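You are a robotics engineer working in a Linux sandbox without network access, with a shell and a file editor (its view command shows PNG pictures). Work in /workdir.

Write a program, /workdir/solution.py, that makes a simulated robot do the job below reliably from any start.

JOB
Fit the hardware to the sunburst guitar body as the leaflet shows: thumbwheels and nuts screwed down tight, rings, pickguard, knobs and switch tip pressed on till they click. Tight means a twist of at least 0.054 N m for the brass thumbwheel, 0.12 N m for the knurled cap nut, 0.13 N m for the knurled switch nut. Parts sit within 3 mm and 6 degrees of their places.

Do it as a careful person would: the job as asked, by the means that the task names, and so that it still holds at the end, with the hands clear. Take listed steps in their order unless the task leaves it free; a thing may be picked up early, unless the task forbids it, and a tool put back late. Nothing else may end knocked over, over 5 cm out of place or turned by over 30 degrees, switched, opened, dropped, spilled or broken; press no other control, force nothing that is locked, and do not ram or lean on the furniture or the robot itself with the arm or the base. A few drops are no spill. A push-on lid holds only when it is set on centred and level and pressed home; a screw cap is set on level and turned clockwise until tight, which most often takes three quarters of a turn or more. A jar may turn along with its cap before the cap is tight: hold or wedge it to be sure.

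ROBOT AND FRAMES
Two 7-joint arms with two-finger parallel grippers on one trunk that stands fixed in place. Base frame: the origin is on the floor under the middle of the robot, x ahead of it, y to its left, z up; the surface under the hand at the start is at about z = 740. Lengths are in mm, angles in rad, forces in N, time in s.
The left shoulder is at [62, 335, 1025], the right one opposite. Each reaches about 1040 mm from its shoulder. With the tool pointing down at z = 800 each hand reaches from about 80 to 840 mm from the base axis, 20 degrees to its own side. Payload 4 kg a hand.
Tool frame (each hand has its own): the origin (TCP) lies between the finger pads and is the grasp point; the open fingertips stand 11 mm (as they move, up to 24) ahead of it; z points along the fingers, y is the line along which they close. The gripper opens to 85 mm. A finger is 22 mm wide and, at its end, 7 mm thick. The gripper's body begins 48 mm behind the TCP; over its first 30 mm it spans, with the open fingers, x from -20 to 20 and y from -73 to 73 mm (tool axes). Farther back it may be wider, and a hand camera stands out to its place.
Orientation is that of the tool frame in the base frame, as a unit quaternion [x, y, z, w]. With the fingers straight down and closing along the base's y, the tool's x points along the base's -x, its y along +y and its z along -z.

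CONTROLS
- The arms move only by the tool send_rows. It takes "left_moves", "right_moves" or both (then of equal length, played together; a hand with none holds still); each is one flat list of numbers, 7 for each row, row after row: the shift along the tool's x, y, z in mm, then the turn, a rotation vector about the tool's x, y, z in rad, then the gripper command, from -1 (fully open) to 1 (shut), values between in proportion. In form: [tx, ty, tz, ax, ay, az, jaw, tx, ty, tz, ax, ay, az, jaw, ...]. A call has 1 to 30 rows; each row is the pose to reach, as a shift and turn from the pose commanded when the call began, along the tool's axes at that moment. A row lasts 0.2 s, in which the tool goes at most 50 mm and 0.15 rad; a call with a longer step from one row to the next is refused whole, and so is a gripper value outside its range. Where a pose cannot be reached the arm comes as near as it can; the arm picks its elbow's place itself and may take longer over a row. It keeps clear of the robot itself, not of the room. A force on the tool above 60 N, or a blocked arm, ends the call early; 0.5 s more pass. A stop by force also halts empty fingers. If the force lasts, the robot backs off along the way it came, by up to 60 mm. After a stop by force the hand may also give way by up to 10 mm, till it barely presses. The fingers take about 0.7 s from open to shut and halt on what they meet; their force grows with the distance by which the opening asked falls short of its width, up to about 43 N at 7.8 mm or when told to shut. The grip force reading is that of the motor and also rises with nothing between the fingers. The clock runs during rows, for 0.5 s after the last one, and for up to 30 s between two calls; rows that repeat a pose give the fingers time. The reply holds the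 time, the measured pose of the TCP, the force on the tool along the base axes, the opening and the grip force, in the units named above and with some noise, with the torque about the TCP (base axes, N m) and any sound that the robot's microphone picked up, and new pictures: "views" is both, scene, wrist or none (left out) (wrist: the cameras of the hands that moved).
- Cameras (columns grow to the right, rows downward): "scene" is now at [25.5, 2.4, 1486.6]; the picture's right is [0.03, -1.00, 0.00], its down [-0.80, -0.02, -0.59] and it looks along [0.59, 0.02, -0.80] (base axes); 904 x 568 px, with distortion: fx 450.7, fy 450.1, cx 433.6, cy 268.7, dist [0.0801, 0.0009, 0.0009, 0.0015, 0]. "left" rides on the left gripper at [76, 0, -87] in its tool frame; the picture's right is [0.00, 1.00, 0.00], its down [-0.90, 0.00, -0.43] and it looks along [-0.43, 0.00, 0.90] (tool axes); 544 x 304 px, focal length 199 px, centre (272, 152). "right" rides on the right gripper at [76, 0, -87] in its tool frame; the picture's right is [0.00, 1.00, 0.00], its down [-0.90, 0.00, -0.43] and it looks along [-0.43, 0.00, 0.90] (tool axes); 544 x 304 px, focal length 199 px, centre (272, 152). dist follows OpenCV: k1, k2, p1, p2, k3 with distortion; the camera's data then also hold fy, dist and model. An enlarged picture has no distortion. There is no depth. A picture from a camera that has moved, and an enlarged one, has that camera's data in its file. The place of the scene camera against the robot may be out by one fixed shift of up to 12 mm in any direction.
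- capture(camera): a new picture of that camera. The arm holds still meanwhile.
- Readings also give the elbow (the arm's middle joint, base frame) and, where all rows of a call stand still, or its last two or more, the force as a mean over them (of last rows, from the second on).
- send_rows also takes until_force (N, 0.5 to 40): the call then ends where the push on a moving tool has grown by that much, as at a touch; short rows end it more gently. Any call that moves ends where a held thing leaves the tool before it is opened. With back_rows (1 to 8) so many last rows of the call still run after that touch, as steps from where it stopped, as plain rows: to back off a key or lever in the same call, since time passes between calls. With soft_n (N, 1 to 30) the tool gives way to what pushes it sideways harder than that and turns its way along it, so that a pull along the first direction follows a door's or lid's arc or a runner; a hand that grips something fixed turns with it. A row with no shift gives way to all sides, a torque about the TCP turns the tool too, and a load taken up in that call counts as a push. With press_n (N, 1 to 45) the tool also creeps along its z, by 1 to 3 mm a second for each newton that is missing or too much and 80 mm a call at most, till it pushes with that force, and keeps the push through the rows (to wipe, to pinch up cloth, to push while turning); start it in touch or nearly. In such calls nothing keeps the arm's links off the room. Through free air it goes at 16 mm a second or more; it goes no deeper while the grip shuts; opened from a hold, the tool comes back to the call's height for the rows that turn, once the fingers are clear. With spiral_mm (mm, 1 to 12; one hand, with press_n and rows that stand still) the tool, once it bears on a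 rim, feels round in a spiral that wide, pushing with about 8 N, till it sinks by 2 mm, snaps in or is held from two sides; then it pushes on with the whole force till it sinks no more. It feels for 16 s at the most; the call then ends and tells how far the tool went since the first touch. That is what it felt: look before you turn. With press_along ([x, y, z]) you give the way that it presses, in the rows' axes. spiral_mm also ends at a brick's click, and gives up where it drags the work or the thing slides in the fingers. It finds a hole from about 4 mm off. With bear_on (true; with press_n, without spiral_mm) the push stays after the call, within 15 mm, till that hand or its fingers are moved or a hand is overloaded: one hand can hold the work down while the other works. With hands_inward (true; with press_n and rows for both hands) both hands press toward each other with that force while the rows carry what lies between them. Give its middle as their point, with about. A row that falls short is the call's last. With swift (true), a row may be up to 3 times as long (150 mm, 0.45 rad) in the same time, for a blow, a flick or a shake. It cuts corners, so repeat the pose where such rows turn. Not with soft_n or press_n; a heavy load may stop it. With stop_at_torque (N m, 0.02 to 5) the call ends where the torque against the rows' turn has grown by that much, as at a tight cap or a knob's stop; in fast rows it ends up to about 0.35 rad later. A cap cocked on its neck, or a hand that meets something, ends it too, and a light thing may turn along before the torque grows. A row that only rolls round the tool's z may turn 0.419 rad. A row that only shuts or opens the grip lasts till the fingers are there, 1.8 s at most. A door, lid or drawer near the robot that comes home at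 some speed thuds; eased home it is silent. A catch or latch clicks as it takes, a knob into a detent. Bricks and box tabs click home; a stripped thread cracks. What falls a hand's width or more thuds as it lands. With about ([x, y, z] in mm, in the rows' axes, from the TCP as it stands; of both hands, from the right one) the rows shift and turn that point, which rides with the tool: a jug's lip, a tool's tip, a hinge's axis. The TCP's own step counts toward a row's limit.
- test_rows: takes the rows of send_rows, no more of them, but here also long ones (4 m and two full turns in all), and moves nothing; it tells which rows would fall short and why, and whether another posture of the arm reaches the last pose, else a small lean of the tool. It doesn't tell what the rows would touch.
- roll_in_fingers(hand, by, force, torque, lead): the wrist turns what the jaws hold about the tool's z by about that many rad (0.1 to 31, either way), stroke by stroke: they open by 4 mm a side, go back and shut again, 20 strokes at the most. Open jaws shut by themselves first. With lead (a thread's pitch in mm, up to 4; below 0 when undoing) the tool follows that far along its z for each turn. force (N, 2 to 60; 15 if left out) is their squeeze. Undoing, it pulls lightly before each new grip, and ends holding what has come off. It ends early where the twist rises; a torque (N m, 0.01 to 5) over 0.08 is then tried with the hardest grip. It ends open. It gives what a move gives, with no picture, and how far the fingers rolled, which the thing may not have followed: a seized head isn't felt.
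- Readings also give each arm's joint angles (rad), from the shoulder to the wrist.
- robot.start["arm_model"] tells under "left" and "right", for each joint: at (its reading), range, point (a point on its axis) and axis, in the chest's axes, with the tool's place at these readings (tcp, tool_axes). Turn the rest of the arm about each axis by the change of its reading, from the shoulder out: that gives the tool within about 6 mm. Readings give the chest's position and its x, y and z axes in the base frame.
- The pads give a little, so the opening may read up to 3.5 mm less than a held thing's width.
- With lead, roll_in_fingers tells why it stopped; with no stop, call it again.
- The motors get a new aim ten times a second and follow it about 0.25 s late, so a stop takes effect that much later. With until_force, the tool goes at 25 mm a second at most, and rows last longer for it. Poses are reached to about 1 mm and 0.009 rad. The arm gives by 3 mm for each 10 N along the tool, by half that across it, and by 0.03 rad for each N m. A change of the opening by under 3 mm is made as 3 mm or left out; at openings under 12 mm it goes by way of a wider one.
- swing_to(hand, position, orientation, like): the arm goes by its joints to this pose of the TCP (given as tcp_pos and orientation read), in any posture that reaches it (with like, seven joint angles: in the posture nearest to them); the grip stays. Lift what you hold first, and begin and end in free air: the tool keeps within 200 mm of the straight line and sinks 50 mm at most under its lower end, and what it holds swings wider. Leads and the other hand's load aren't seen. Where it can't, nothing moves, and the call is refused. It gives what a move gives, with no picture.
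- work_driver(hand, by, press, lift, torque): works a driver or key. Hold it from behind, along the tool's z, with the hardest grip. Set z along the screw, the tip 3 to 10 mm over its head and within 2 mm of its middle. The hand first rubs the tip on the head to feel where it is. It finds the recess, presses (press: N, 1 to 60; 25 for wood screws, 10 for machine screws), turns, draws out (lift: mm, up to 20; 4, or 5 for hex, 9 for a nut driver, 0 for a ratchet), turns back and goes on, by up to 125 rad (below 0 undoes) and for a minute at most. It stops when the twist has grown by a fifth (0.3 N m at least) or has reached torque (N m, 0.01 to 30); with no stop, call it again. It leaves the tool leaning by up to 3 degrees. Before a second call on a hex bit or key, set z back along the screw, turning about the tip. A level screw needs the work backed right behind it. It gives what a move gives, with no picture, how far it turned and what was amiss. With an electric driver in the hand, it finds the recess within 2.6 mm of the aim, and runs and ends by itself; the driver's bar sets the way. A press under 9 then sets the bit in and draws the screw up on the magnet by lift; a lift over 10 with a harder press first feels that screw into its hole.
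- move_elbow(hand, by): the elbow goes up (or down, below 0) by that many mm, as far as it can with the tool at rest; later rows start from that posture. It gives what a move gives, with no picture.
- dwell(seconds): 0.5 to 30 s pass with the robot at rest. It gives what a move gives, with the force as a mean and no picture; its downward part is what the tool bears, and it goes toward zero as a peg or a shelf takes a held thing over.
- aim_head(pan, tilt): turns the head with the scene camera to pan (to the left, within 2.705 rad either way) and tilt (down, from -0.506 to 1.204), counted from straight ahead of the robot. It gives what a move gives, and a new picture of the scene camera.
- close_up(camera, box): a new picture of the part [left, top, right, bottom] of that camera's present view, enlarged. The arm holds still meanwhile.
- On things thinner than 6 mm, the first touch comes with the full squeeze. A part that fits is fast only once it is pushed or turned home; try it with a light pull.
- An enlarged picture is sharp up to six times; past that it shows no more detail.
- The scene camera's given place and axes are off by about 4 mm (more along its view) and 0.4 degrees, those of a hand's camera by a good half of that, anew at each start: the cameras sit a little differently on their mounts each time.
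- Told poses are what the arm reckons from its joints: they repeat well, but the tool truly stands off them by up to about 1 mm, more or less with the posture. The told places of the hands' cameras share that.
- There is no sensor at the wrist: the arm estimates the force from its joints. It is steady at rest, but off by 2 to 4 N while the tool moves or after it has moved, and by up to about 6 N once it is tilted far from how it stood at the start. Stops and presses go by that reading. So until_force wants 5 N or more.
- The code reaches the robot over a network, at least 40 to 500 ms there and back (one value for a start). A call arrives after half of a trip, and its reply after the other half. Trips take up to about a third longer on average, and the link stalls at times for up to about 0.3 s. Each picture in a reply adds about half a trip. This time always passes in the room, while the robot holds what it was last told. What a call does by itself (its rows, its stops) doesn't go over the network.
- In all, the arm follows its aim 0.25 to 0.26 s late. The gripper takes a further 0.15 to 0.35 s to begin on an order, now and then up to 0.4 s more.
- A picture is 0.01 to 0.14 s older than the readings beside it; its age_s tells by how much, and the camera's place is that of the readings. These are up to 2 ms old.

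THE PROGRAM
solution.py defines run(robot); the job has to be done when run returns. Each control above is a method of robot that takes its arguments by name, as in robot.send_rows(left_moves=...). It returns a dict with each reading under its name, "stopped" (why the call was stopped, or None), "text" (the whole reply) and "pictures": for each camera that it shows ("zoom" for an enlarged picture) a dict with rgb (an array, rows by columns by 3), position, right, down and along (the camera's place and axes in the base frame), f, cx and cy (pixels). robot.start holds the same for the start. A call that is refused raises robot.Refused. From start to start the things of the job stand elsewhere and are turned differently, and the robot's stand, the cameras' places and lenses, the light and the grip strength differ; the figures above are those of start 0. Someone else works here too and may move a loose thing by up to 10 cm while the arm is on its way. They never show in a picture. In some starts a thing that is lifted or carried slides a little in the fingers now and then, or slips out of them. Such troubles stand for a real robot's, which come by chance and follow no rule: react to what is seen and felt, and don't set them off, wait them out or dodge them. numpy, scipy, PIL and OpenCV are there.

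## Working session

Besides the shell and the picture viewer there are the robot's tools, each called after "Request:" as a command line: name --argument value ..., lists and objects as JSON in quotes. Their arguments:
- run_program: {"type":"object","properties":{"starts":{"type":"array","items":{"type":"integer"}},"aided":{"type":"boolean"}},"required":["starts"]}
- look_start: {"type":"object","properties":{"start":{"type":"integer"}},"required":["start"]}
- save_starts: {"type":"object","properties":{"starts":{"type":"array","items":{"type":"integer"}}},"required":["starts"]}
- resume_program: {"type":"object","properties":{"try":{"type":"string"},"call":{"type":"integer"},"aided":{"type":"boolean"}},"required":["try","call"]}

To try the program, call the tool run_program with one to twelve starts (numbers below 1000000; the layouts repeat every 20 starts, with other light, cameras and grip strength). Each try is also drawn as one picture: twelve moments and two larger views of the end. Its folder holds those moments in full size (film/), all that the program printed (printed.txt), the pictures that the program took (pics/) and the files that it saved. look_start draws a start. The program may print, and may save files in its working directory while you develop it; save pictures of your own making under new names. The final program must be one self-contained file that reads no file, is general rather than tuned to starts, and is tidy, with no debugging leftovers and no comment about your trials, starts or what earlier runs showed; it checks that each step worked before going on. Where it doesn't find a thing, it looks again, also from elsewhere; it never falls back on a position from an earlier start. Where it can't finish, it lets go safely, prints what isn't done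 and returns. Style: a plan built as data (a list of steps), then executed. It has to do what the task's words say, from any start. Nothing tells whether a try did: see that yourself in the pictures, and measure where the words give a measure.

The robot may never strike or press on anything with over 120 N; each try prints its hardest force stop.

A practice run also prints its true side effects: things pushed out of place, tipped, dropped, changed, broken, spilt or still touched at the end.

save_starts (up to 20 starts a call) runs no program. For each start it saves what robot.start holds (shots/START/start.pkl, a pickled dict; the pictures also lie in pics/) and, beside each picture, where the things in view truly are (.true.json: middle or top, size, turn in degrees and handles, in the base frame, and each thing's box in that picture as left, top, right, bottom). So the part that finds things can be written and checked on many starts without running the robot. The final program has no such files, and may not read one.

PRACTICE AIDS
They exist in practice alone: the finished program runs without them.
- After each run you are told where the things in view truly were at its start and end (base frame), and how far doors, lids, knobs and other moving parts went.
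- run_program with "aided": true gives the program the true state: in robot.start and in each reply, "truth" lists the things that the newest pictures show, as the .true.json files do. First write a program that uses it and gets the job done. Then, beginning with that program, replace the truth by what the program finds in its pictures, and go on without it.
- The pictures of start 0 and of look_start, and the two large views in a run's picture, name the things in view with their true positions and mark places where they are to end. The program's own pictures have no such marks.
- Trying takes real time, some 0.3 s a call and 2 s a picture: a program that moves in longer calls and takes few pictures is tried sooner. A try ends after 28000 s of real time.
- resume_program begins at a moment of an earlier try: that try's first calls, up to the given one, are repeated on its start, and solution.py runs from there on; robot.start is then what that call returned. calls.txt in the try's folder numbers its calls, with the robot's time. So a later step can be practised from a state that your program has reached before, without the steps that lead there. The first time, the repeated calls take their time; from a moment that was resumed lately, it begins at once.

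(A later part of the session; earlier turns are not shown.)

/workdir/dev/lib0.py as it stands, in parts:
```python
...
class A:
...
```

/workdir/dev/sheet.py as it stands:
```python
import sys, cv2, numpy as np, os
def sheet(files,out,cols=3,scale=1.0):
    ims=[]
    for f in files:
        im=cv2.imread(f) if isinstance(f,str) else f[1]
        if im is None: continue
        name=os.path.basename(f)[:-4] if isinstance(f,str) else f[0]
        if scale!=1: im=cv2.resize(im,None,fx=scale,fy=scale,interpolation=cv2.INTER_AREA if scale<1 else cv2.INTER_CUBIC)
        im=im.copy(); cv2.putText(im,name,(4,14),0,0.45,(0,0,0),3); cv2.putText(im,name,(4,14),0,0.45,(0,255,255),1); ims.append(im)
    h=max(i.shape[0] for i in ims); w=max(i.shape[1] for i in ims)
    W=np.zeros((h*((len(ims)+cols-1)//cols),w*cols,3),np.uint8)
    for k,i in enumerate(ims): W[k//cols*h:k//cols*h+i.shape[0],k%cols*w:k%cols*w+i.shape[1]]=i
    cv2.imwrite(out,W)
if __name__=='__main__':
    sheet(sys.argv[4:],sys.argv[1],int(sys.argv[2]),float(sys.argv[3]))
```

Request:
run_program --starts '[0]'

```text
start 0: the program ran to its end; ended at 176 s after 170 calls; force stops 0; side effects: none; picture: runs/004_start0/film.png
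truly, at the start (base frame, mm): chrome pickup middle [799.0, 328.0, 752.0], turned 19.0 degrees; chrome pickup middle [433.0, 298.0, 760.0], turned -8.0 degrees; saddle bridge middle [666.0, -414.0, 754.0], turned 66.0 degrees; tailpiece bar middle [645.0, -316.0, 754.0], turned 47.0 degrees; switch washer middle [555.0, -276.0, 756.0], turned -90.0 degrees; pickup ring middle [497.0, 506.0, 748.0], turned -125.0 degrees; pickup ring middle [416.0, 410.0, 752.0], turned 101.0 degrees; black pickguard middle [676.0, 372.0, 757.0], turned -90.0 degrees; brass thumbwheel middle [495.0, -321.0, 757.0], turned -90.0 degrees; knurled cap nut middle [614.0, -249.0, 754.0], turned -97.0 degrees; brass thumbwheel middle [495.0, -266.0, 757.0], turned -90.0 degrees; knurled cap nut middle [525.0, -489.0, 746.0], turned -45.0 degrees; gold volume knob middle [409.0, -470.0, 748.0], turned 134.0 degrees; gold volume knob middle [388.0, -313.0, 753.0], turned -102.0 degrees; black tone knob middle [659.0, -470.0, 748.0], turned -1.0 degrees; knurled switch nut middle [555.0, -331.0, 758.0], turned -90.0 degrees
truly, at the end (base frame, mm): chrome pickup middle [799.0, 328.0, 752.0], turned 19.0 degrees; chrome pickup middle [433.0, 298.0, 760.0], turned -8.0 degrees; saddle bridge middle [666.0, -414.0, 754.0], turned 66.0 degrees; tailpiece bar middle [645.0, -316.0, 754.0], turned 47.0 degrees; switch washer middle [555.0, -276.0, 756.0], turned -90.0 degrees; pickup ring middle [497.0, 506.0, 748.0], turned -125.0 degrees; pickup ring middle [416.0, 410.0, 752.0], turned 101.0 degrees; black pickguard middle [676.0, 372.0, 757.0], turned -90.0 degrees; brass thumbwheel middle [495.0, -321.0, 757.0], turned -90.0 degrees; knurled cap nut middle [614.0, -249.0, 754.0],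 turned -97.0 degrees; brass thumbwheel middle [495.0, -266.0, 757.0], turned -90.0 degrees; knurled cap nut middle [602.0, -461.0, 746.0], turned -5.0 degrees; gold volume knob middle [409.0, -470.0, 748.0], turned 134.0 degrees; gold volume knob middle [388.0, -313.0, 753.0], turned -102.0 degrees; black tone knob middle [659.0, -470.0, 748.0], turned -1.0 degrees; knurled switch nut middle [555.0, -331.0, 758.0], turned -90.0 degrees
7, 0.2, -0.1] T [-0.11, 0.01, -0.01] w 85.0 f 0.1 q7 1.435 None []
[119.4/182] cap2 [525.1, -489.6, 806.0] yaw -1.564 F [0.4, -0.4, 0.6] T [-0.05, 0.03, -0.02] w 85.0 f 0.1 q7 1.51 None []
[125.7/189] wheel [494.8, -265.9, 817.6] yaw -0.002 F [0.3, 1.5, -0.2] T [-0.27, 0.27, -0.03] w 85.0 f 0.0 q7 2.295 None []
[127.2/191] swnut [555.1, -331.0, 817.3] yaw 0.000 F [0.6, 0.4, -0.4] T [-0.23, 0.2, -0.19] w 85.0 f 0.1 q7 2.517 None []
[128.7/193] washer [555.3, -275.7, 816.0] yaw 0.000 F [1.0, 0.3, 0.4] T [-0.21, 0.13, -0.06] w 85.0 f 0.1 q7 2.414 None []
[130.2/195] cap [613.6, -248.7, 813.2] yaw 0.000 F [-1.1, -0.4, -0.3] T [0.09, -0.07, -0.2] w 85.0 f 0.1 q7 2.468 None []
[131.7/197] tail [644.8, -316.8, 815.1] yaw 0.002 F [-0.2, 0.4, 0.8] T [-0.19, 0.12, -0.05] w 85.0 f 0.1 q7 2.628 None []
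[134.3/201] gold [408.7, -468.4, 807.9] yaw 0.002 F [0.3, 0.4, -0.2] T [0.07, 0.07, 0.0] w 85.0 f 0.0 q7 2.702 None []
[136.2/203] goldt [388.5, -313.3, 812.5] yaw -0.004 F [0.3, 0.2, -0.5] T [-0.17, 0.3, 0.08] w 85.0 f 0.0 q7 2.244 None []
[139.0/207] tip [739.4, -294.4, 809.0] yaw -0.002 F [0.4, -0.6, 0.0] T [0.01, 0.2, -0.13] w 85.0 f 0.1 q7 2.805 None []
[141.0/210] bridge [666.0, -413.9, 815.0] yaw -0.000 F [-0.3, 0.1, -0.2] T [0.04, -0.1, -0.07] w 85.0 f 0.0 q7 2.829 None []
[142.9/212] cap2 [524.8, -489.5, 806.2] yaw -0.002 F [0.9, 0.3, 0.7] T [-0.04, 0.18, -0.04] w 85.0 f 0.1 q7 2.805 None []
[149.4/220] pickup [433.1, 297.9, 820.1] yaw 0.002 F [1.1, 1.3, 0.4] T [-0.19, 0.09, 0.01] w 85.0 f 0.2 q7 2.707 None []
[151.1/222] ring [415.9, 410.1, 811.4] yaw -0.000 F [1.0, -2.3, -0.5] T [0.22, -0.03, -0.03] w 85.0 f 0.0 q7 2.793 None []
[153.4/225] guard [675.7, 371.3, 815.8] yaw 0.000 F [0.9, -0.3, -0.9] T [-0.03, 0.14, -0.06] w 85.0 f 0.0 q7 2.885 None []
[159.7/232] pickup [432.1, 298.3, 820.1] yaw 1.568 F [1.4, -0.7, 0.4] T [0.12, 0.22, 0.01] w 85.0 f 0.1 q7 1.223 None []
[161.5/234] ring [416.2, 409.5, 811.8] yaw 1.569 F [3.1, -1.5, 0.4] T [0.12, 0.35, -0.02] w 85.0 f 0.0 q7 1.513 None []
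[163.8/237] guard [676.6, 372.3, 816.7] yaw 1.568 F [0.3, 0.5, 0.7] T [-0.22, -0.1, 0.04] w 85.0 f 0.1 q7 1.484 None []
[170.3/244] pickup [432.1, 298.5, 820.6] yaw 3.142 F [2.5, 0.0, 0.4] T [0.04, 0.3, -0.27] w 85.0 f 0.0 q7 -0.068 None []
[172.0/246] ring [416.7, 410.2, 811.6] yaw 3.140 F [1.1, -1.6, 0.5] T [0.27, 0.06, 0.02] w 85.0 f 0.1 q7 0.237 None []
[174.3/249] guard [675.7, 371.3, 816.5] yaw 3.140 F [1.9, -2.4, -1.0] T [0.21, 0.16, -0.04] w 85.0 f 0.0 q7 0.091 None []
```

```bash
cd /workdir/runs/004_start0; f=""; for n in wheel swnut washer cap tail gold; do for k in 0 1 2; do f="$f R_${n}_$k.png"; done; done; python3 ../../dev/sheet.py /tmp/s.png 3 1 $f; python3 ../../dev/sheet.py /tmp/s2.png 3 1 R_goldt_?.png R_tip_?.png R_bridge_?.png R_cap2_2.png R_cap2_1.png L_pickup_?.png L_ring_?.png L_guard_?.png
```

```text
(no output)
```

View /tmp/s.png

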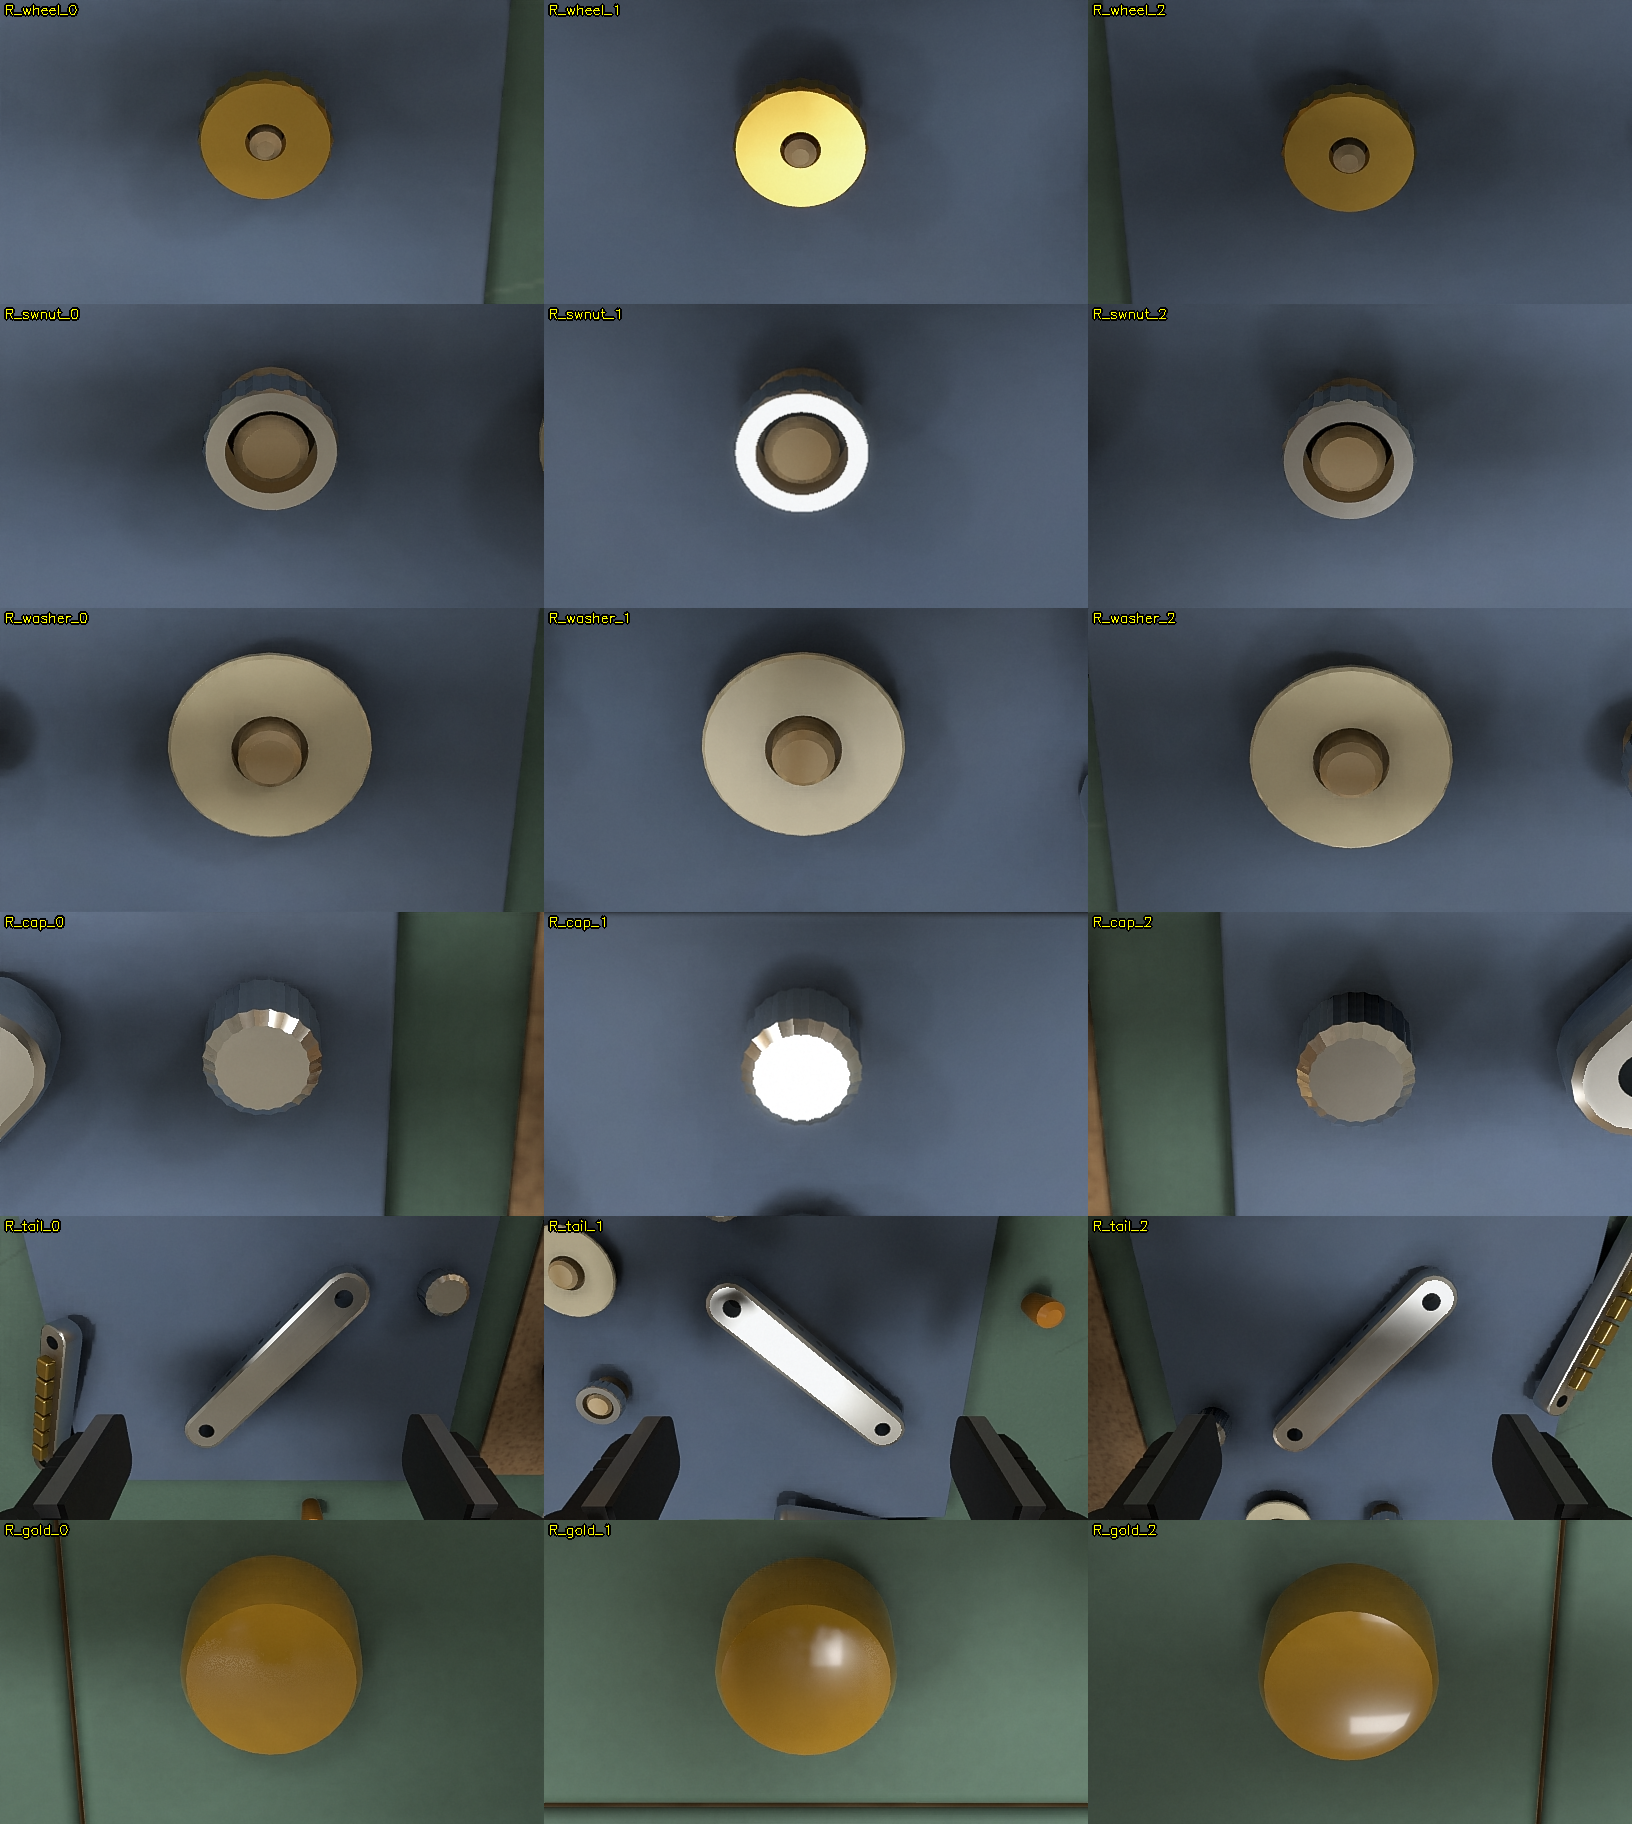

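View /tmp/s2.png

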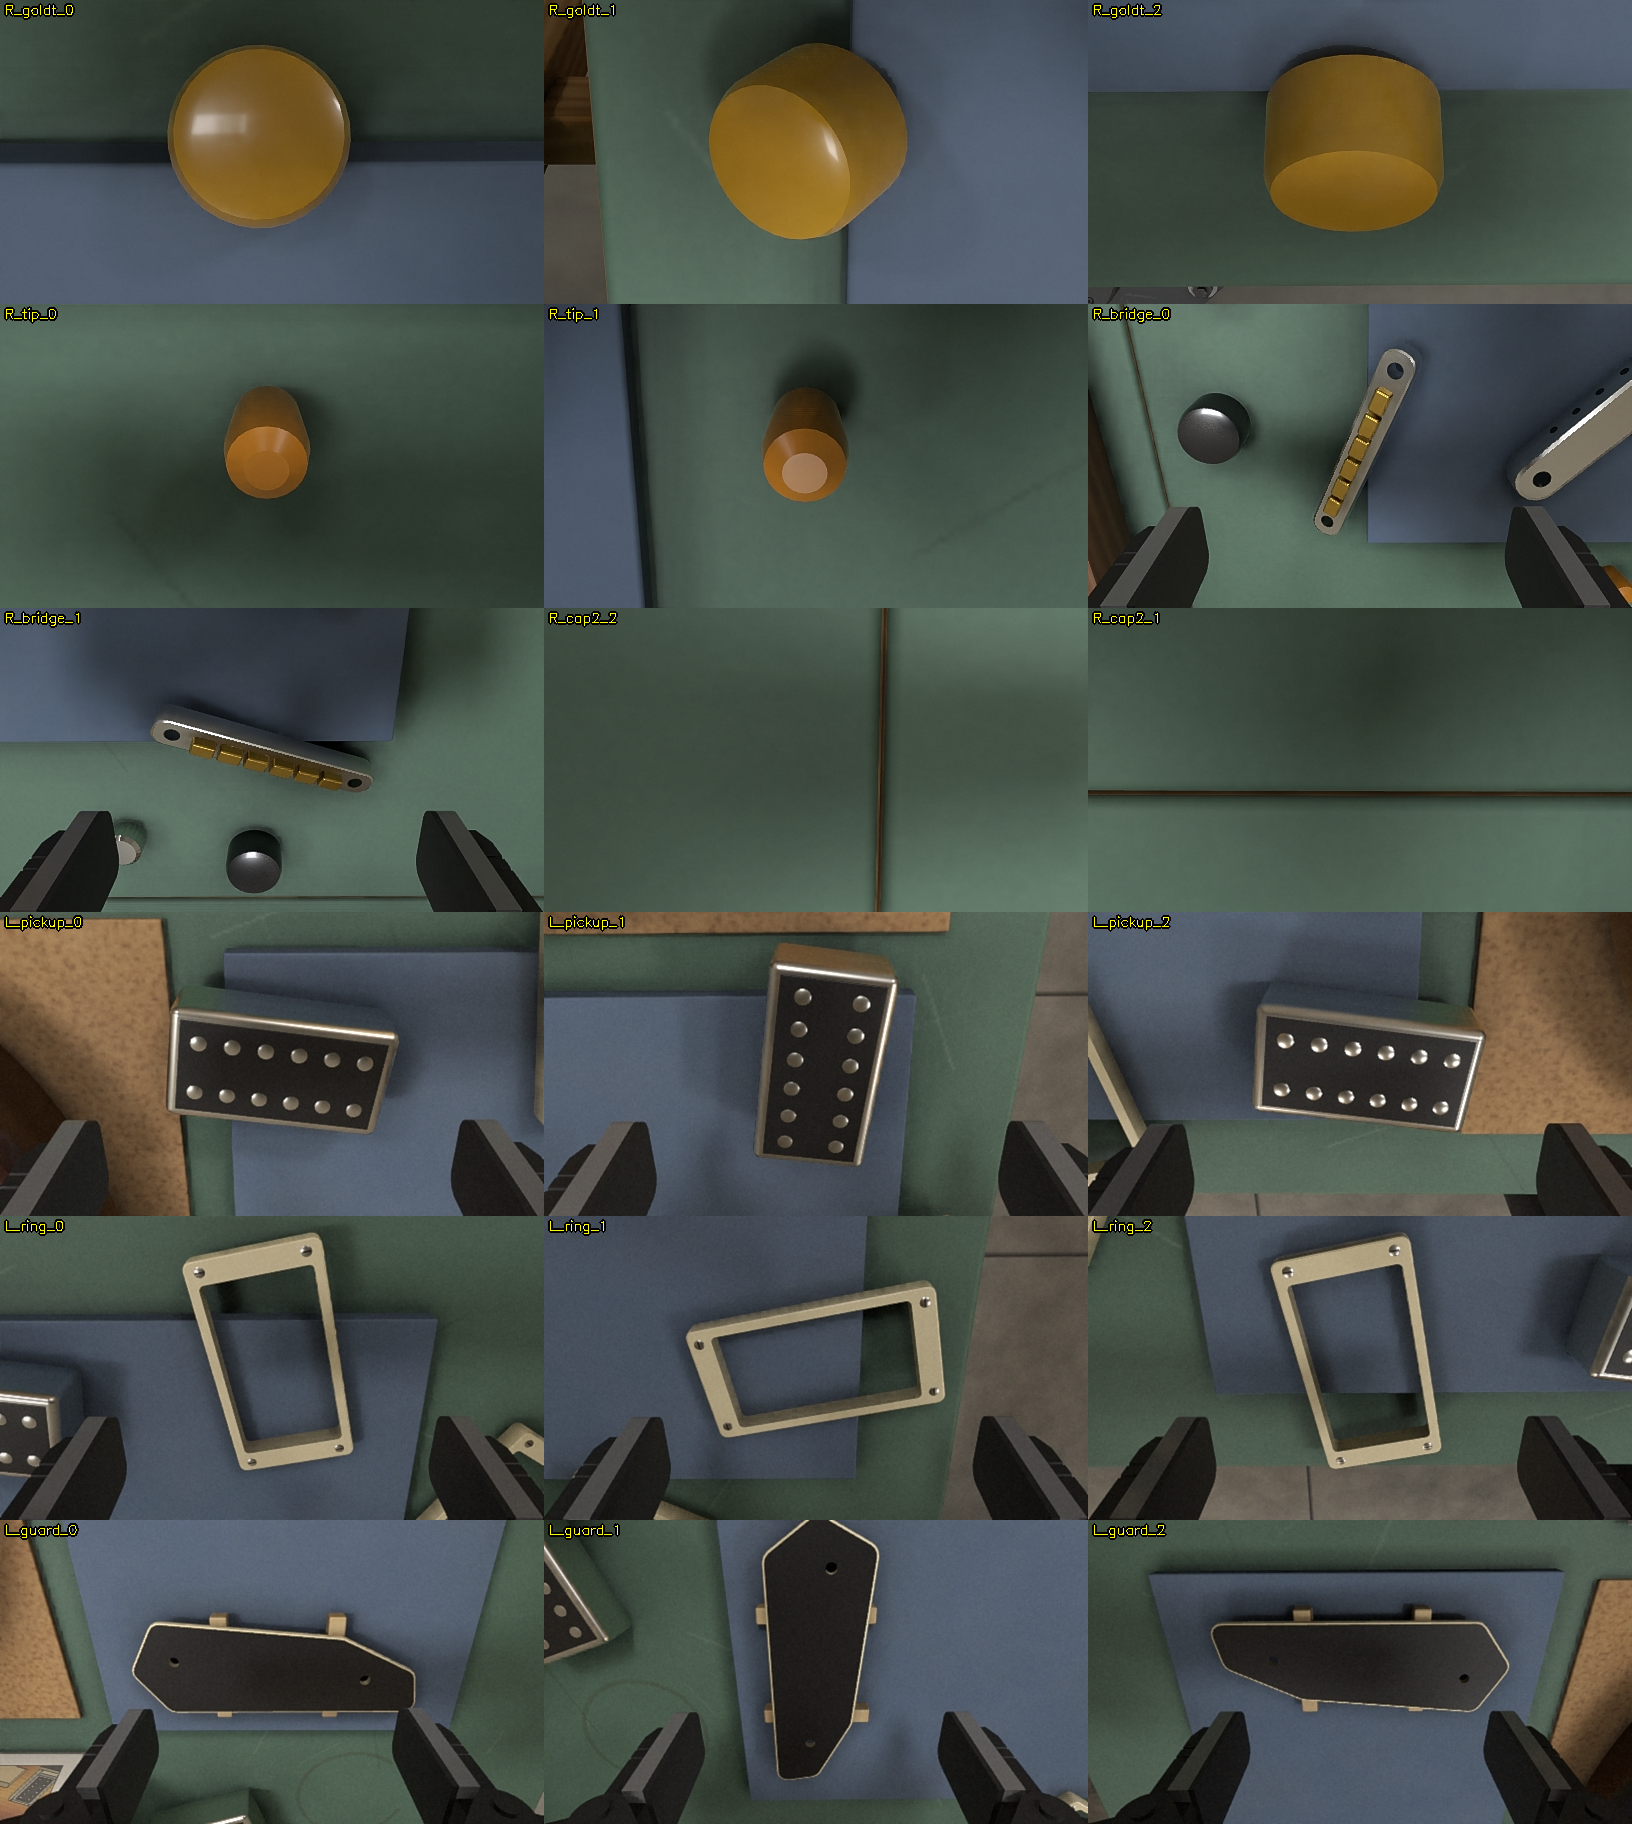

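```bash
cd /workdir; cat > /tmp/a.py <<'EOF'
import pickle, numpy as np
from scipy.spatial.transform import Rotation as Rot
np.set_printoptions(precision=3,suppress=True,linewidth=200)
P=pickle.load(open('runs/004_start0/mypics.pkl','rb'))
for h in 'RL':
    T=[];A=[]
    for k,p in P.items():
        if k[0]!=h: continue
        Rc=np.array([p['right'],p['down'],p['along']]).T
        T.append(Rc.T@(p['tcp']-p['position'])); A.append(Rot.from_matrix(Rc.T@p['R']).as_rotvec())
    print(h,np.mean(T,0),np.std(T,0),np.mean(A,0),np.std(A,0)*1000)
    print(np.array(T)[:12])
EOF
python3 /tmp/a.py; cd runs/004_start0; f=""; for n in stud1 post1 pot1 pg1 sw cav1; do for k in 0 1 2; do f="$f R_${n}_$k.png"; done; done; python3 ../../dev/sheet.py /tmp/s.png 3 1 $f
```

```text
R [  0.091  30.998 111.052] [0.219 0.283 0.269] [ 0.349  0.348 -1.543] [2.717 1.806 0.844]
[[ -0.329  31.448 111.352]
 [  0.28   31.361 111.085]
 [ -0.07   31.106 111.538]
 [ -0.218  31.161 111.258]
 [ -0.151  31.138 111.261]
 [ -0.215  30.933 111.457]
 [ -0.344  31.354 111.182]
 [  0.142  31.271 111.107]
 [ -0.009  31.185 111.289]
 [ -0.169  31.31  111.31 ]
 [  0.018  31.279 111.194]
 [ -0.244  31.236 111.205]]
L [  0.304  30.324 111.513] [0.814 0.731 0.284] [ 0.349  0.35  -1.542] [3.177 1.776 1.188]
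[[ -0.596  30.078 111.158]
 [ -0.988  29.611 111.304]
 [ -0.809  29.77  111.62 ]
 [  0.727  29.967 111.519]
 [  0.616  29.794 111.275]
 [  0.596  29.678 111.239]
 [  1.376  31.354 111.605]
 [  0.829  31.329 111.832]
 [  0.988  31.34  112.065]]
```

View /tmp/s.png

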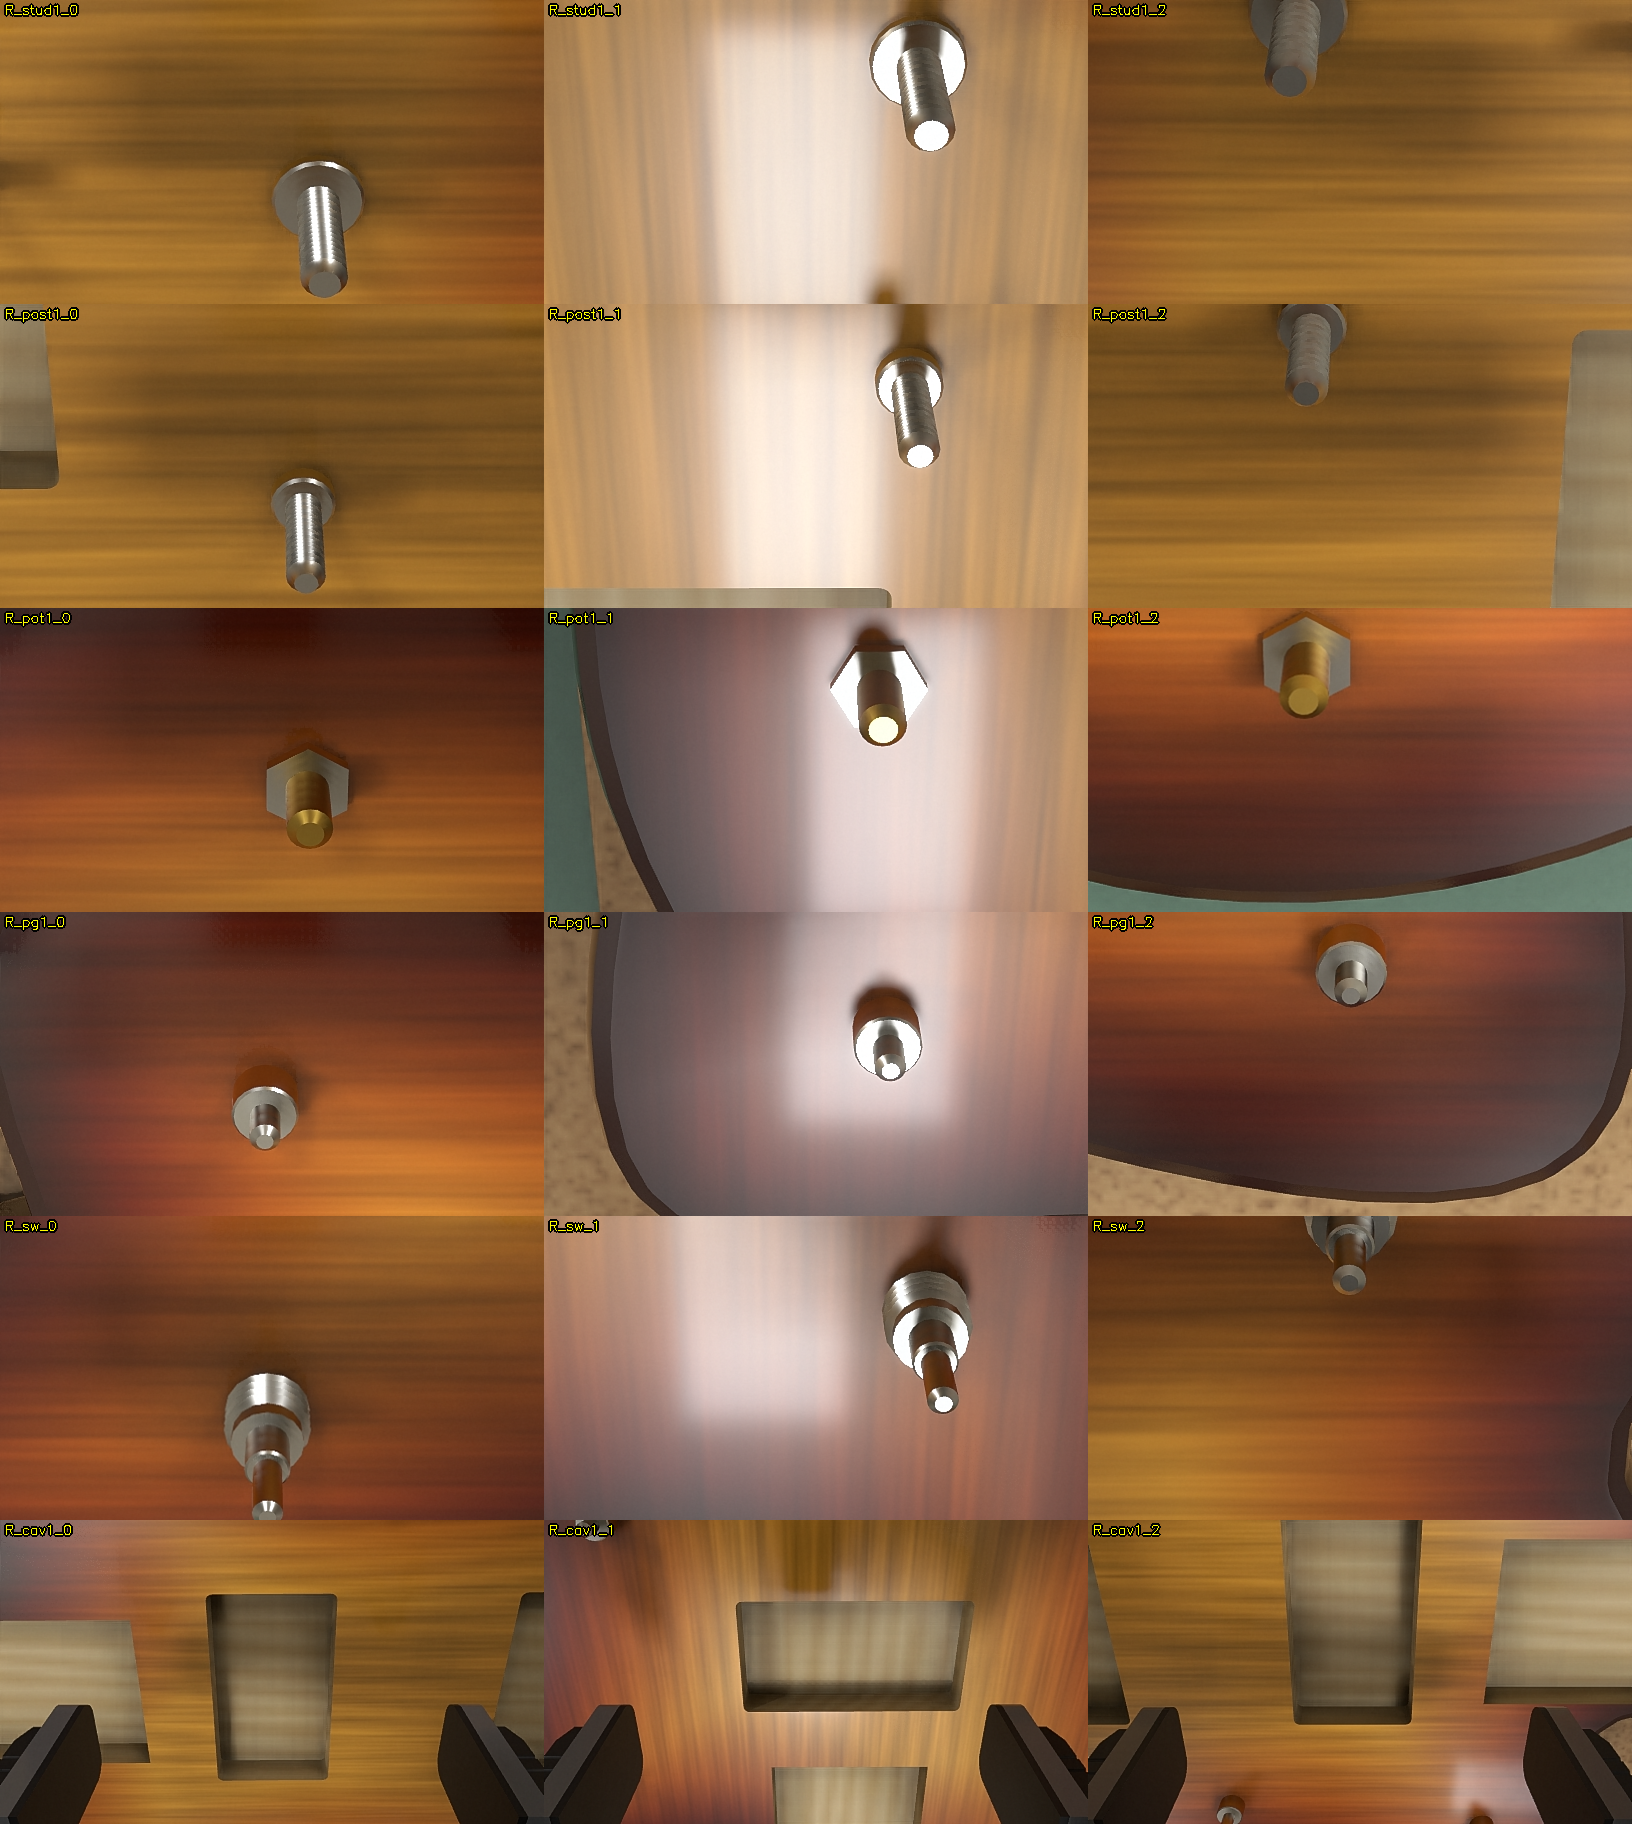

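```bash
cd /workdir; cat > dev/fit0.py <<'EOF'
import numpy as np, cv2, pickle
from scipy.spatial.transform import Rotation as Rot
from scipy.optimize import least_squares
np.set_printoptions(precision=2,suppress=True,linewidth=200)
def rv(v): return Rot.from_rotvec(v).as_matrix()
class View:
    def __init__(s,p):
        s.p=p; s.rgb=p['rgb']; s.img=cv2.GaussianBlur(np.sqrt(p['rgb'].astype(np.float32)+8)*20,(0,0),0.8)
        s.R0=np.array([p['right'],p['down'],p['along']]).T; u,_,vt=np.linalg.svd(s.R0); s.R0=u@vt
        s.C0=np.array(p['position'],float); s.R,s.C=s.R0,s.C0
        s.f,s.c=p['f'],np.array([p['cx'],p['cy']])-0.5
    def mount(s,m):
        s.R=s.R0@rv(m[3:6]); s.C=s.C0+s.R0@m[:3]
    def proj(s,X):
        q=(X-s.C)@s.R
        return q[...,:2]/q[...,2:]*s.f+s.c
    def back(s,uv,z):
        d=np.c_[(np.atleast_2d(uv)-s.c)/s.f,np.ones(len(np.atleast_2d(uv)))]@s.R.T
        return s.C+d*((z-s.C[2])/d[:,2])[:,None]
    def normals(s,X,T):
        u=s.proj(X); t=s.proj(X+T*0.1)-u; t/=np.linalg.norm(t,axis=1,keepdims=True)+1e-9
        return u,np.c_[-t[:,1],t[:,0]]
    def profile(s,u,n,r):
        o=np.arange(-r-1,r+1.01,0.5); t=np.c_[n[:,1],-n[:,0]]; acc=0
        for k in (-1.5,0,1.5):
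            g=(u[:,None]+o[None,:,None]*n[:,None]+k*t[:,None]).astype(np.float32)
            acc=acc+cv2.remap(s.img,g[...,0],g[...,1],cv2.INTER_LINEAR,borderMode=cv2.BORDER_REPLICATE)/3
        return o[1:-1],np.linalg.norm(acc[:,2:]-acc[:,:-2],axis=2)
    def snap(s,u,n,r):
        o,g=s.profile(u,n,r)
        pk=np.zeros_like(g); pk[:,1:-1]=g[:,1:-1]*((g[:,1:-1]>=g[:,:-2])&(g[:,1:-1]>g[:,2:]))
        sc=np.sqrt(pk)*np.exp(-0.5*(o/(0.7*r))**2)
        k=np.clip(sc.argmax(1),1,len(o)-2); i=np.arange(len(u))
        a,b,c=g[i,k-1],g[i,k],g[i,k+1]
        d=o[k]+0.5*np.clip(0.5*(a-c)/np.minimum(a-2*b+c,-1e-6),-1,1)
        h,w=s.img.shape[:2]
        ok=(u[:,0]>3)&(u[:,0]<w-4)&(u[:,1]>3)&(u[:,1]<h-4)
        return d,ok*pk[i,k]**2/(pk[i,k]**2+6.0**2)
    def shift(s,u,n,r):
        gx=cv2.Sobel(s.img,cv2.CV_32F,1,0)/8; gy=cv2.Sobel(s.img,cv2.CV_32F,0,1)/8
        b=np.round(np.arctan2(n[:,1],n[:,0])/np.pi*8).astype(int)%8
        pad=400; acc=np.zeros((2*r+1,2*r+1),np.float32); tot=np.linalg.norm(np.dstack([gx,gy]),axis=2)
        for k in range(8):
            g=np.linalg.norm(gx*np.cos(k*np.pi/8)+gy*np.sin(k*np.pi/8),axis=2)
            m=np.pad(cv2.GaussianBlur((g/(tot+1e-3))**4*g/(g+6),(0,0),1.0),pad)
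            for x,y in np.round(u[b==k]).astype(int)+pad:
                if r<=x<m.shape[1]-r-1 and r<=y<m.shape[0]-r-1: acc+=m[y-r:y+r+1,x-r:x+r+1]
        y,x=np.unravel_index(acc.argmax(),acc.shape)
        return np.array([x-r,y-r],float),acc.max()/len(u)
def circle(r,z,n=48,c=(0,0)):
    a=(np.arange(n)+0.5)*2*np.pi/n
    return np.c_[c[0]+r*np.cos(a),c[1]+r*np.sin(a),np.full(n,z)],np.c_[-np.sin(a),np.cos(a),0*a]
def poly(V,z,n=12,gap=0.12):
    V=np.array(V,float);P=[];T=[]
    for a,b in zip(V,np.roll(V,-1,0)):
        k=np.linspace(gap,1-gap,n)[:,None]; P.append(a+(b-a)*k); T.append(np.tile((b-a)/np.linalg.norm(b-a),(n,1)))
    P=np.vstack(P);T=np.vstack(T)
    return np.c_[P,np.full(len(P),z)],np.c_[T,np.zeros(len(P))]
def rect(a,b,z,n=16,gap=0.1): return poly([(-a,-b),(a,-b),(a,b),(-a,b)],z,n,gap)
def sil(r0,z0,r1,z1,cam,n=8):
    k=(r1-r0)/(z1-z0); d=np.hypot(cam[0],cam[1]); c=np.clip((r0+k*(cam[2]-z0))/d,-1,1); P=[];T=[]
    for sg in (1,-1):
        a=np.arctan2(cam[1],cam[0])+sg*np.arccos(c); e=np.array([np.cos(a),np.sin(a),0]); A=e*r0+[0,0,z0]; B=e*r1+[0,0,z1]
        P.append(A+(B-A)*((np.arange(n)+.5)/n)[:,None]); T.append(np.tile((B-A)/np.linalg.norm(B-A),(n,1)))
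    return np.vstack(P),np.vstack(T)
def cat(*cs): return np.vstack([c[0] for c in cs]),np.vstack([c[1] for c in cs])
def lathe_inside(prof):
    prof=np.array(prof,float)
    def f(X): return (np.hypot(X[...,0],X[...,1])<np.interp(X[...,2],prof[:,1]+np.arange(len(prof))*1e-4,prof[:,0],left=0,right=0)-0.05)&(X[...,2]<prof[-1,1]-0.02)&(X[...,2]>prof[0,1]+0.02)
    return f
def visible(P,cam,inside):
    d=cam-P; d/=np.linalg.norm(d,axis=1,keepdims=True)
    return ~inside(P[:,None]+d[:,None]*np.geomspace(0.3,40,30)[None,:,None]).any(1)
def draw(v,u,w=None,scale=2,box=None):
    im=cv2.resize(v.rgb[:,:,::-1],None,fx=scale,fy=scale,interpolation=cv2.INTER_CUBIC)
    for i,p in enumerate(u):
        cv2.circle(im,tuple(np.round(((p+0.5)*scale-0.5)*16).astype(int)),14,(0,255,0) if w is None or w[i]>0.4 else (0,0,255),-1,cv2.LINE_AA,4)
    if box:
        c=((u.min(0)+u.max(0))/2*scale).astype(int); im=cv2.copyMakeBorder(im,box,box,box,box,0)[c[1]+box//2:c[1]+box*3//2,c[0]+box//2:c[0]+box*3//2]
    return im
def joint(items,x0,sig,ranges=(6,4,3,2,2),setup=None):
    """items: (view, fn(x, view)->(X,T,vis))"""
    x=np.array(x0,float); x0=x.copy(); sig=np.array(sig,float)
    for r in ranges:
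        if setup: setup(x)
        obs=[]
        for v,fn in items:
            X,T,vis=fn(x,v); u,n=v.normals(X,T); d,w=v.snap(u,n,r)
            obs.append((u+d[:,None]*n,n,w*vis,vis))
        def res(x):
            if setup: setup(x)
            return np.concatenate([((v.proj(fn(x,v,False)[0])-o[0])*o[1]).sum(1) for (v,fn),o in zip(items,obs)])
        w=np.concatenate([o[2] for o in obs])
        e=res(x); J=np.array([(res(x+np.eye(len(x))[i]*min(sig[i],1)*1e-3)-e)/(min(sig[i],1)*1e-3) for i in range(len(x))]).T
        dx=np.zeros(len(x))
        for k in range(6):
            ee=e+J@dx; ww=w/(1+(ee/max(0.5,r/4))**2)
            dx=np.linalg.solve(J.T@(J*ww[:,None])+np.diag(1/sig**2),-J.T@(ww*e)-(x-x0)/sig**2)
        x=x+dx
    if setup: setup(x)
    ee=e+J@dx
    return x,np.sqrt((ww*ee**2).sum()/ww.sum()),obs
EOF
cat > /tmp/a.py <<'EOF'
import sys; sys.path.insert(0,'/workdir/dev')
from fit0 import *; from sheet import sheet
P=pickle.load(open('/workdir/runs/004_start0/mypics.pkl','rb'))
V={k:View(p) for k,p in P.items()}
# rough triangulation of hand-picked tip pixels
pts=dict(stud1=[(324,284),(931-544,136),(1289-1088,80)],post1=[(306,583-304),(920-544,456-304),(1305-1088,394-304)],pot1=[(310,834-608),(883-544,729-608),(1303-1088,701-608)],pg1=[(265,1140-912),(890-544,1071-912),(1351-1088,996-912)],sw=[(268,1513-1216),(943-544,1404-1216),(1349-1088,1282-1216)])
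def res(x):
    r=[]
    for i,(n,uv) in enumerate(pts.items()):
        for k in range(3):
            v=V[f'R_{n}_{k}']; v.mount(x[:6]); r+=list(v.proj(x[6+3*i:9+3*i])-uv[k])
    return np.r_[r,x[:3]/3,x[3:6]/0.004]
x=least_squares(res,np.r_[np.zeros(6),np.tile([540,50,800.],5)]).x
print(x[:3],x[3:6]*1000); print(x[6:].reshape(-1,3)); print(res(x))
EOF
python3 /tmp/a.py
```

```text
[ 0.71  1.04 -0.29] [-0.8   1.36  0.47]
[[ 593.06  151.43  806.41]
 [ 588.99  101.56  806.6 ]
 [ 439.11  121.21  798.45]
 [ 471.09  -94.81  797.34]
 [ 637.93 -114.54  811.07]]
[ 0.08 -0.15  0.03  0.23 -0.12 -0.09  0.62  0.02 -0.85  0.91 -0.24 -0.91  0.29 -0.61  1.04  0.01  0.29  0.59  0.06 -0.58  0.53  0.51 -0.35  0.06 -0.76  1.17 -0.82 -1.25  0.29  0.11  0.24  0.35 -0.1
 -0.2   0.34  0.12]
```

```bash
cd /workdir; cat > dev/measure_body.py <<'EOF'
import sys; sys.path.insert(0,'/workdir/dev')
from fit0 import *; from sheet import sheet
P=pickle.load(open('/workdir/runs/004_start0/mypics.pkl','rb'))
V={k:View(p) for k,p in P.items()}
m0=np.array([0.71,1.04,-0.29,-0.0008,0.00136,0.0005])
for v in V.values(): v.mount(m0)
rough=dict(stud0=[500.1,144.6],stud1=[580.1,144.8],post0=[504.7,96.3],post1=[576.6,95.9],pot0=[442.4,170.4],pot1=[430.8,115.6],pot2=[445.5,61],pg0=[472.7,-5.5],pg1=[462.9,-95.6],sw=[624,-115],cav0=[540.3,43],cav1=[540.6,-48.2])
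tri=dict(stud1=[593.06,151.43],post1=[588.99,101.56],pot1=[439.11,121.21],pg1=[471.09,-94.81],sw=[637.93,-114.54])
A=np.linalg.lstsq(np.array([rough[k]+[1] for k in tri]),np.array(list(tri.values())),rcond=None)[0]
pos={k:np.array(v+[1])@A for k,v in rough.items()}
# dims: collar R, collar top z, shaft r, chamfer z, top r, top z
D=dict(stud=[6,785,3,805.2,1.9,806.5],post=[4.2,786,2.5,805.3,1.5,806.5],pot=[6.3,785,3,797.3,1.9,798.5],pg=[4.2,790,2,796.4,1.1,797.4],sw=[5.75,791,2,810,1.1,811],cav=[36,20,783])
names=list(pos); kinds=list(D); off={}; x0=list(m0)
for n in names: off[n]=len(x0); x0+=list(pos[n])
for k in kinds: off[k+'_d']=len(x0); x0+=D[k]
x0=np.array(x0,float); sig=np.r_[3,3,3,.005,.005,.005,np.full(len(x0)-6,3.)]
def mk(n):
    k=n.rstrip('012')
    def fn(x,v,vis=True):
        c=np.r_[x[off[n]:off[n]+2],0]; d=x[off[k+'_d']:][:6]; cam=v.C-c
        if k=='cav':
            X,T=rect(d[0],d[1],d[2],24); return X+c,T,np.ones(len(X),bool)
        col=poly([(d[0]*np.cos(a),d[0]*np.sin(a)) for a in np.arange(6)*np.pi/3],d[1],8) if k=='pot' else circle(d[0],d[1])
        z0=d[1]+1 if k!='sw' else 801
        X,T=cat(col,sil(d[2],z0,d[2],d[3],cam,12),circle(d[2],d[3],24),circle(d[4],d[5],24))
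        if not vis: return X+c,T,None
        prof=[(d[0]*(0.85 if k=='pot' else 1),783),(d[0]*(0.85 if k=='pot' else 1),d[1]),(d[2],d[1]),(d[2],d[3]),(d[4],d[5])]
        return X+c,T,visible(X,cam,lathe_inside(prof))
    return fn
# coarse placement
for n in names:
    est=[]
    for k in range(3):
        v=V[f'R_{n}_{k}']; X,T,vis=mk(n)(x0,v); u,nn=v.normals(X[vis],T[vis]); s,sc=v.shift(u,nn,20)
        c=np.r_[pos[n],795 if n[:3]!='cav' else 783]; est.append(v.back(v.proj(c)+s,c[2])[0,:2])
    x0[off[n]:off[n]+2]=np.median(est,0)
items=[(V[f'R_{n}_{k}'],mk(n)) for n in names for k in range(3)]
def setup(x):
    for v in V.values(): v.mount(x[:6])
x,rms,obs=joint(items,x0,sig,(8,6,5,4,3,2,2),setup)
print('rms',rms,'mount',x[:3],x[3:6]*1000)
for n in names: print(n,x[off[n]:off[n]+2])
for k in kinds: print(k,x[off[k+'_d']:][:len(D[k])])
ims=[]
for (v,fn),o,nm in zip(items,obs,[f'{n}_{k}' for n in names for k in range(3)]):
    X,T,vis=fn(x,v); e=v.proj(X)-o[0]; w=o[2]
    sh=np.linalg.lstsq(o[1]*w[:,None],(e*o[1]).sum(1)*w,rcond=None)[0]
    print(nm,sh,end='; ')
    if nm[:-2] in('stud1','post1','pot1','pg1','sw'): ims.append((nm,draw(v,v.proj(X)[vis],o[2][vis],2,340)))
sheet(ims,'/tmp/s.png',5)
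pickle.dump(x[:6],open('/tmp/mountR.pkl','wb'))
EOF
time python3 dev/measure_body.py
```

```text
rms 0.37564856940031266 mount [ 0.58  1.83 -0.62] [6.64 2.65 2.64]
stud0 [510.91 151.22]
stud1 [593.17 151.47]
post0 [515.04 101.28]
post1 [589.18 101.49]
pot0 [451.55 177.12]
pot1 [439.08 121.22]
pot2 [454.16  65.15]
pg0 [481.13  -2.92]
pg1 [471.2  -94.81]
sw [ 638.1  -114.51]
cav0 [552.18  47.18]
cav1 [552.31 -46.45]
stud [  6.37 786.08   2.99 804.33   2.   805.89]
post [  4.41 787.23   2.5  804.21   1.52 805.89]
pot [  6.44 787.1    2.96 796.85   1.8  798.11]
pg [  4.37 790.14   1.98 795.8    1.1  796.81]
sw [  5.97 791.12   1.9  810.11   1.05 811.01]
cav [ 35.45  19.57 784.95]
stud0_0 [-0.02  0.11]; stud0_1 [0.01 0.02]; stud0_2 [-0.07  0.23]; stud1_0 [-0.25 -0.28]; stud1_1 [0.13 0.22]; stud1_2 [-0.63 -0.77]; post0_0 [-0.23 -1.38]; post0_1 [0.15 0.31]; post0_2 [-1.23 -0.19]; post1_0 [-0.02 -0.06]; post1_1 [0.09 0.39]; post1_2 [-0.19 -1.08]; pot0_0 [-0.2  -0.42]; pot0_1 [0.05 0.28]; pot0_2 [-0.86 -0.35]; pot1_0 [ 0.18 -0.06]; pot1_1 [0.23 0.2 ]; pot1_2 [0.04 1.9 ]; pot2_0 [0.73 0.06]; pot2_1 [-0.22  0.19]; pot2_2 [ 0.34 -1.21]; pg0_0 [-0.08 -0.04]; pg0_1 [-0.06 -1.42]; pg0_2 [0.08 0.99]; pg1_0 [ 0.49 -0.9 ]; pg1_1 [0.14 0.49]; pg1_2 [-0.03  0.05]; sw_0 [0.18 0.15]; sw_1 [-0.26  0.21]; sw_2 [-0.02 -0.5 ]; cav0_0 [ 0.07 -0.12]; cav0_1 [0.15 0.08]; cav0_2 [-0.02  0.11]; cav1_0 [0.   0.13]; cav1_1 [ 0.   -0.36]; cav1_2 [0.24 0.18]; 
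real	0m29.541s
user	0m25.382s
sys	0m4.931s
```

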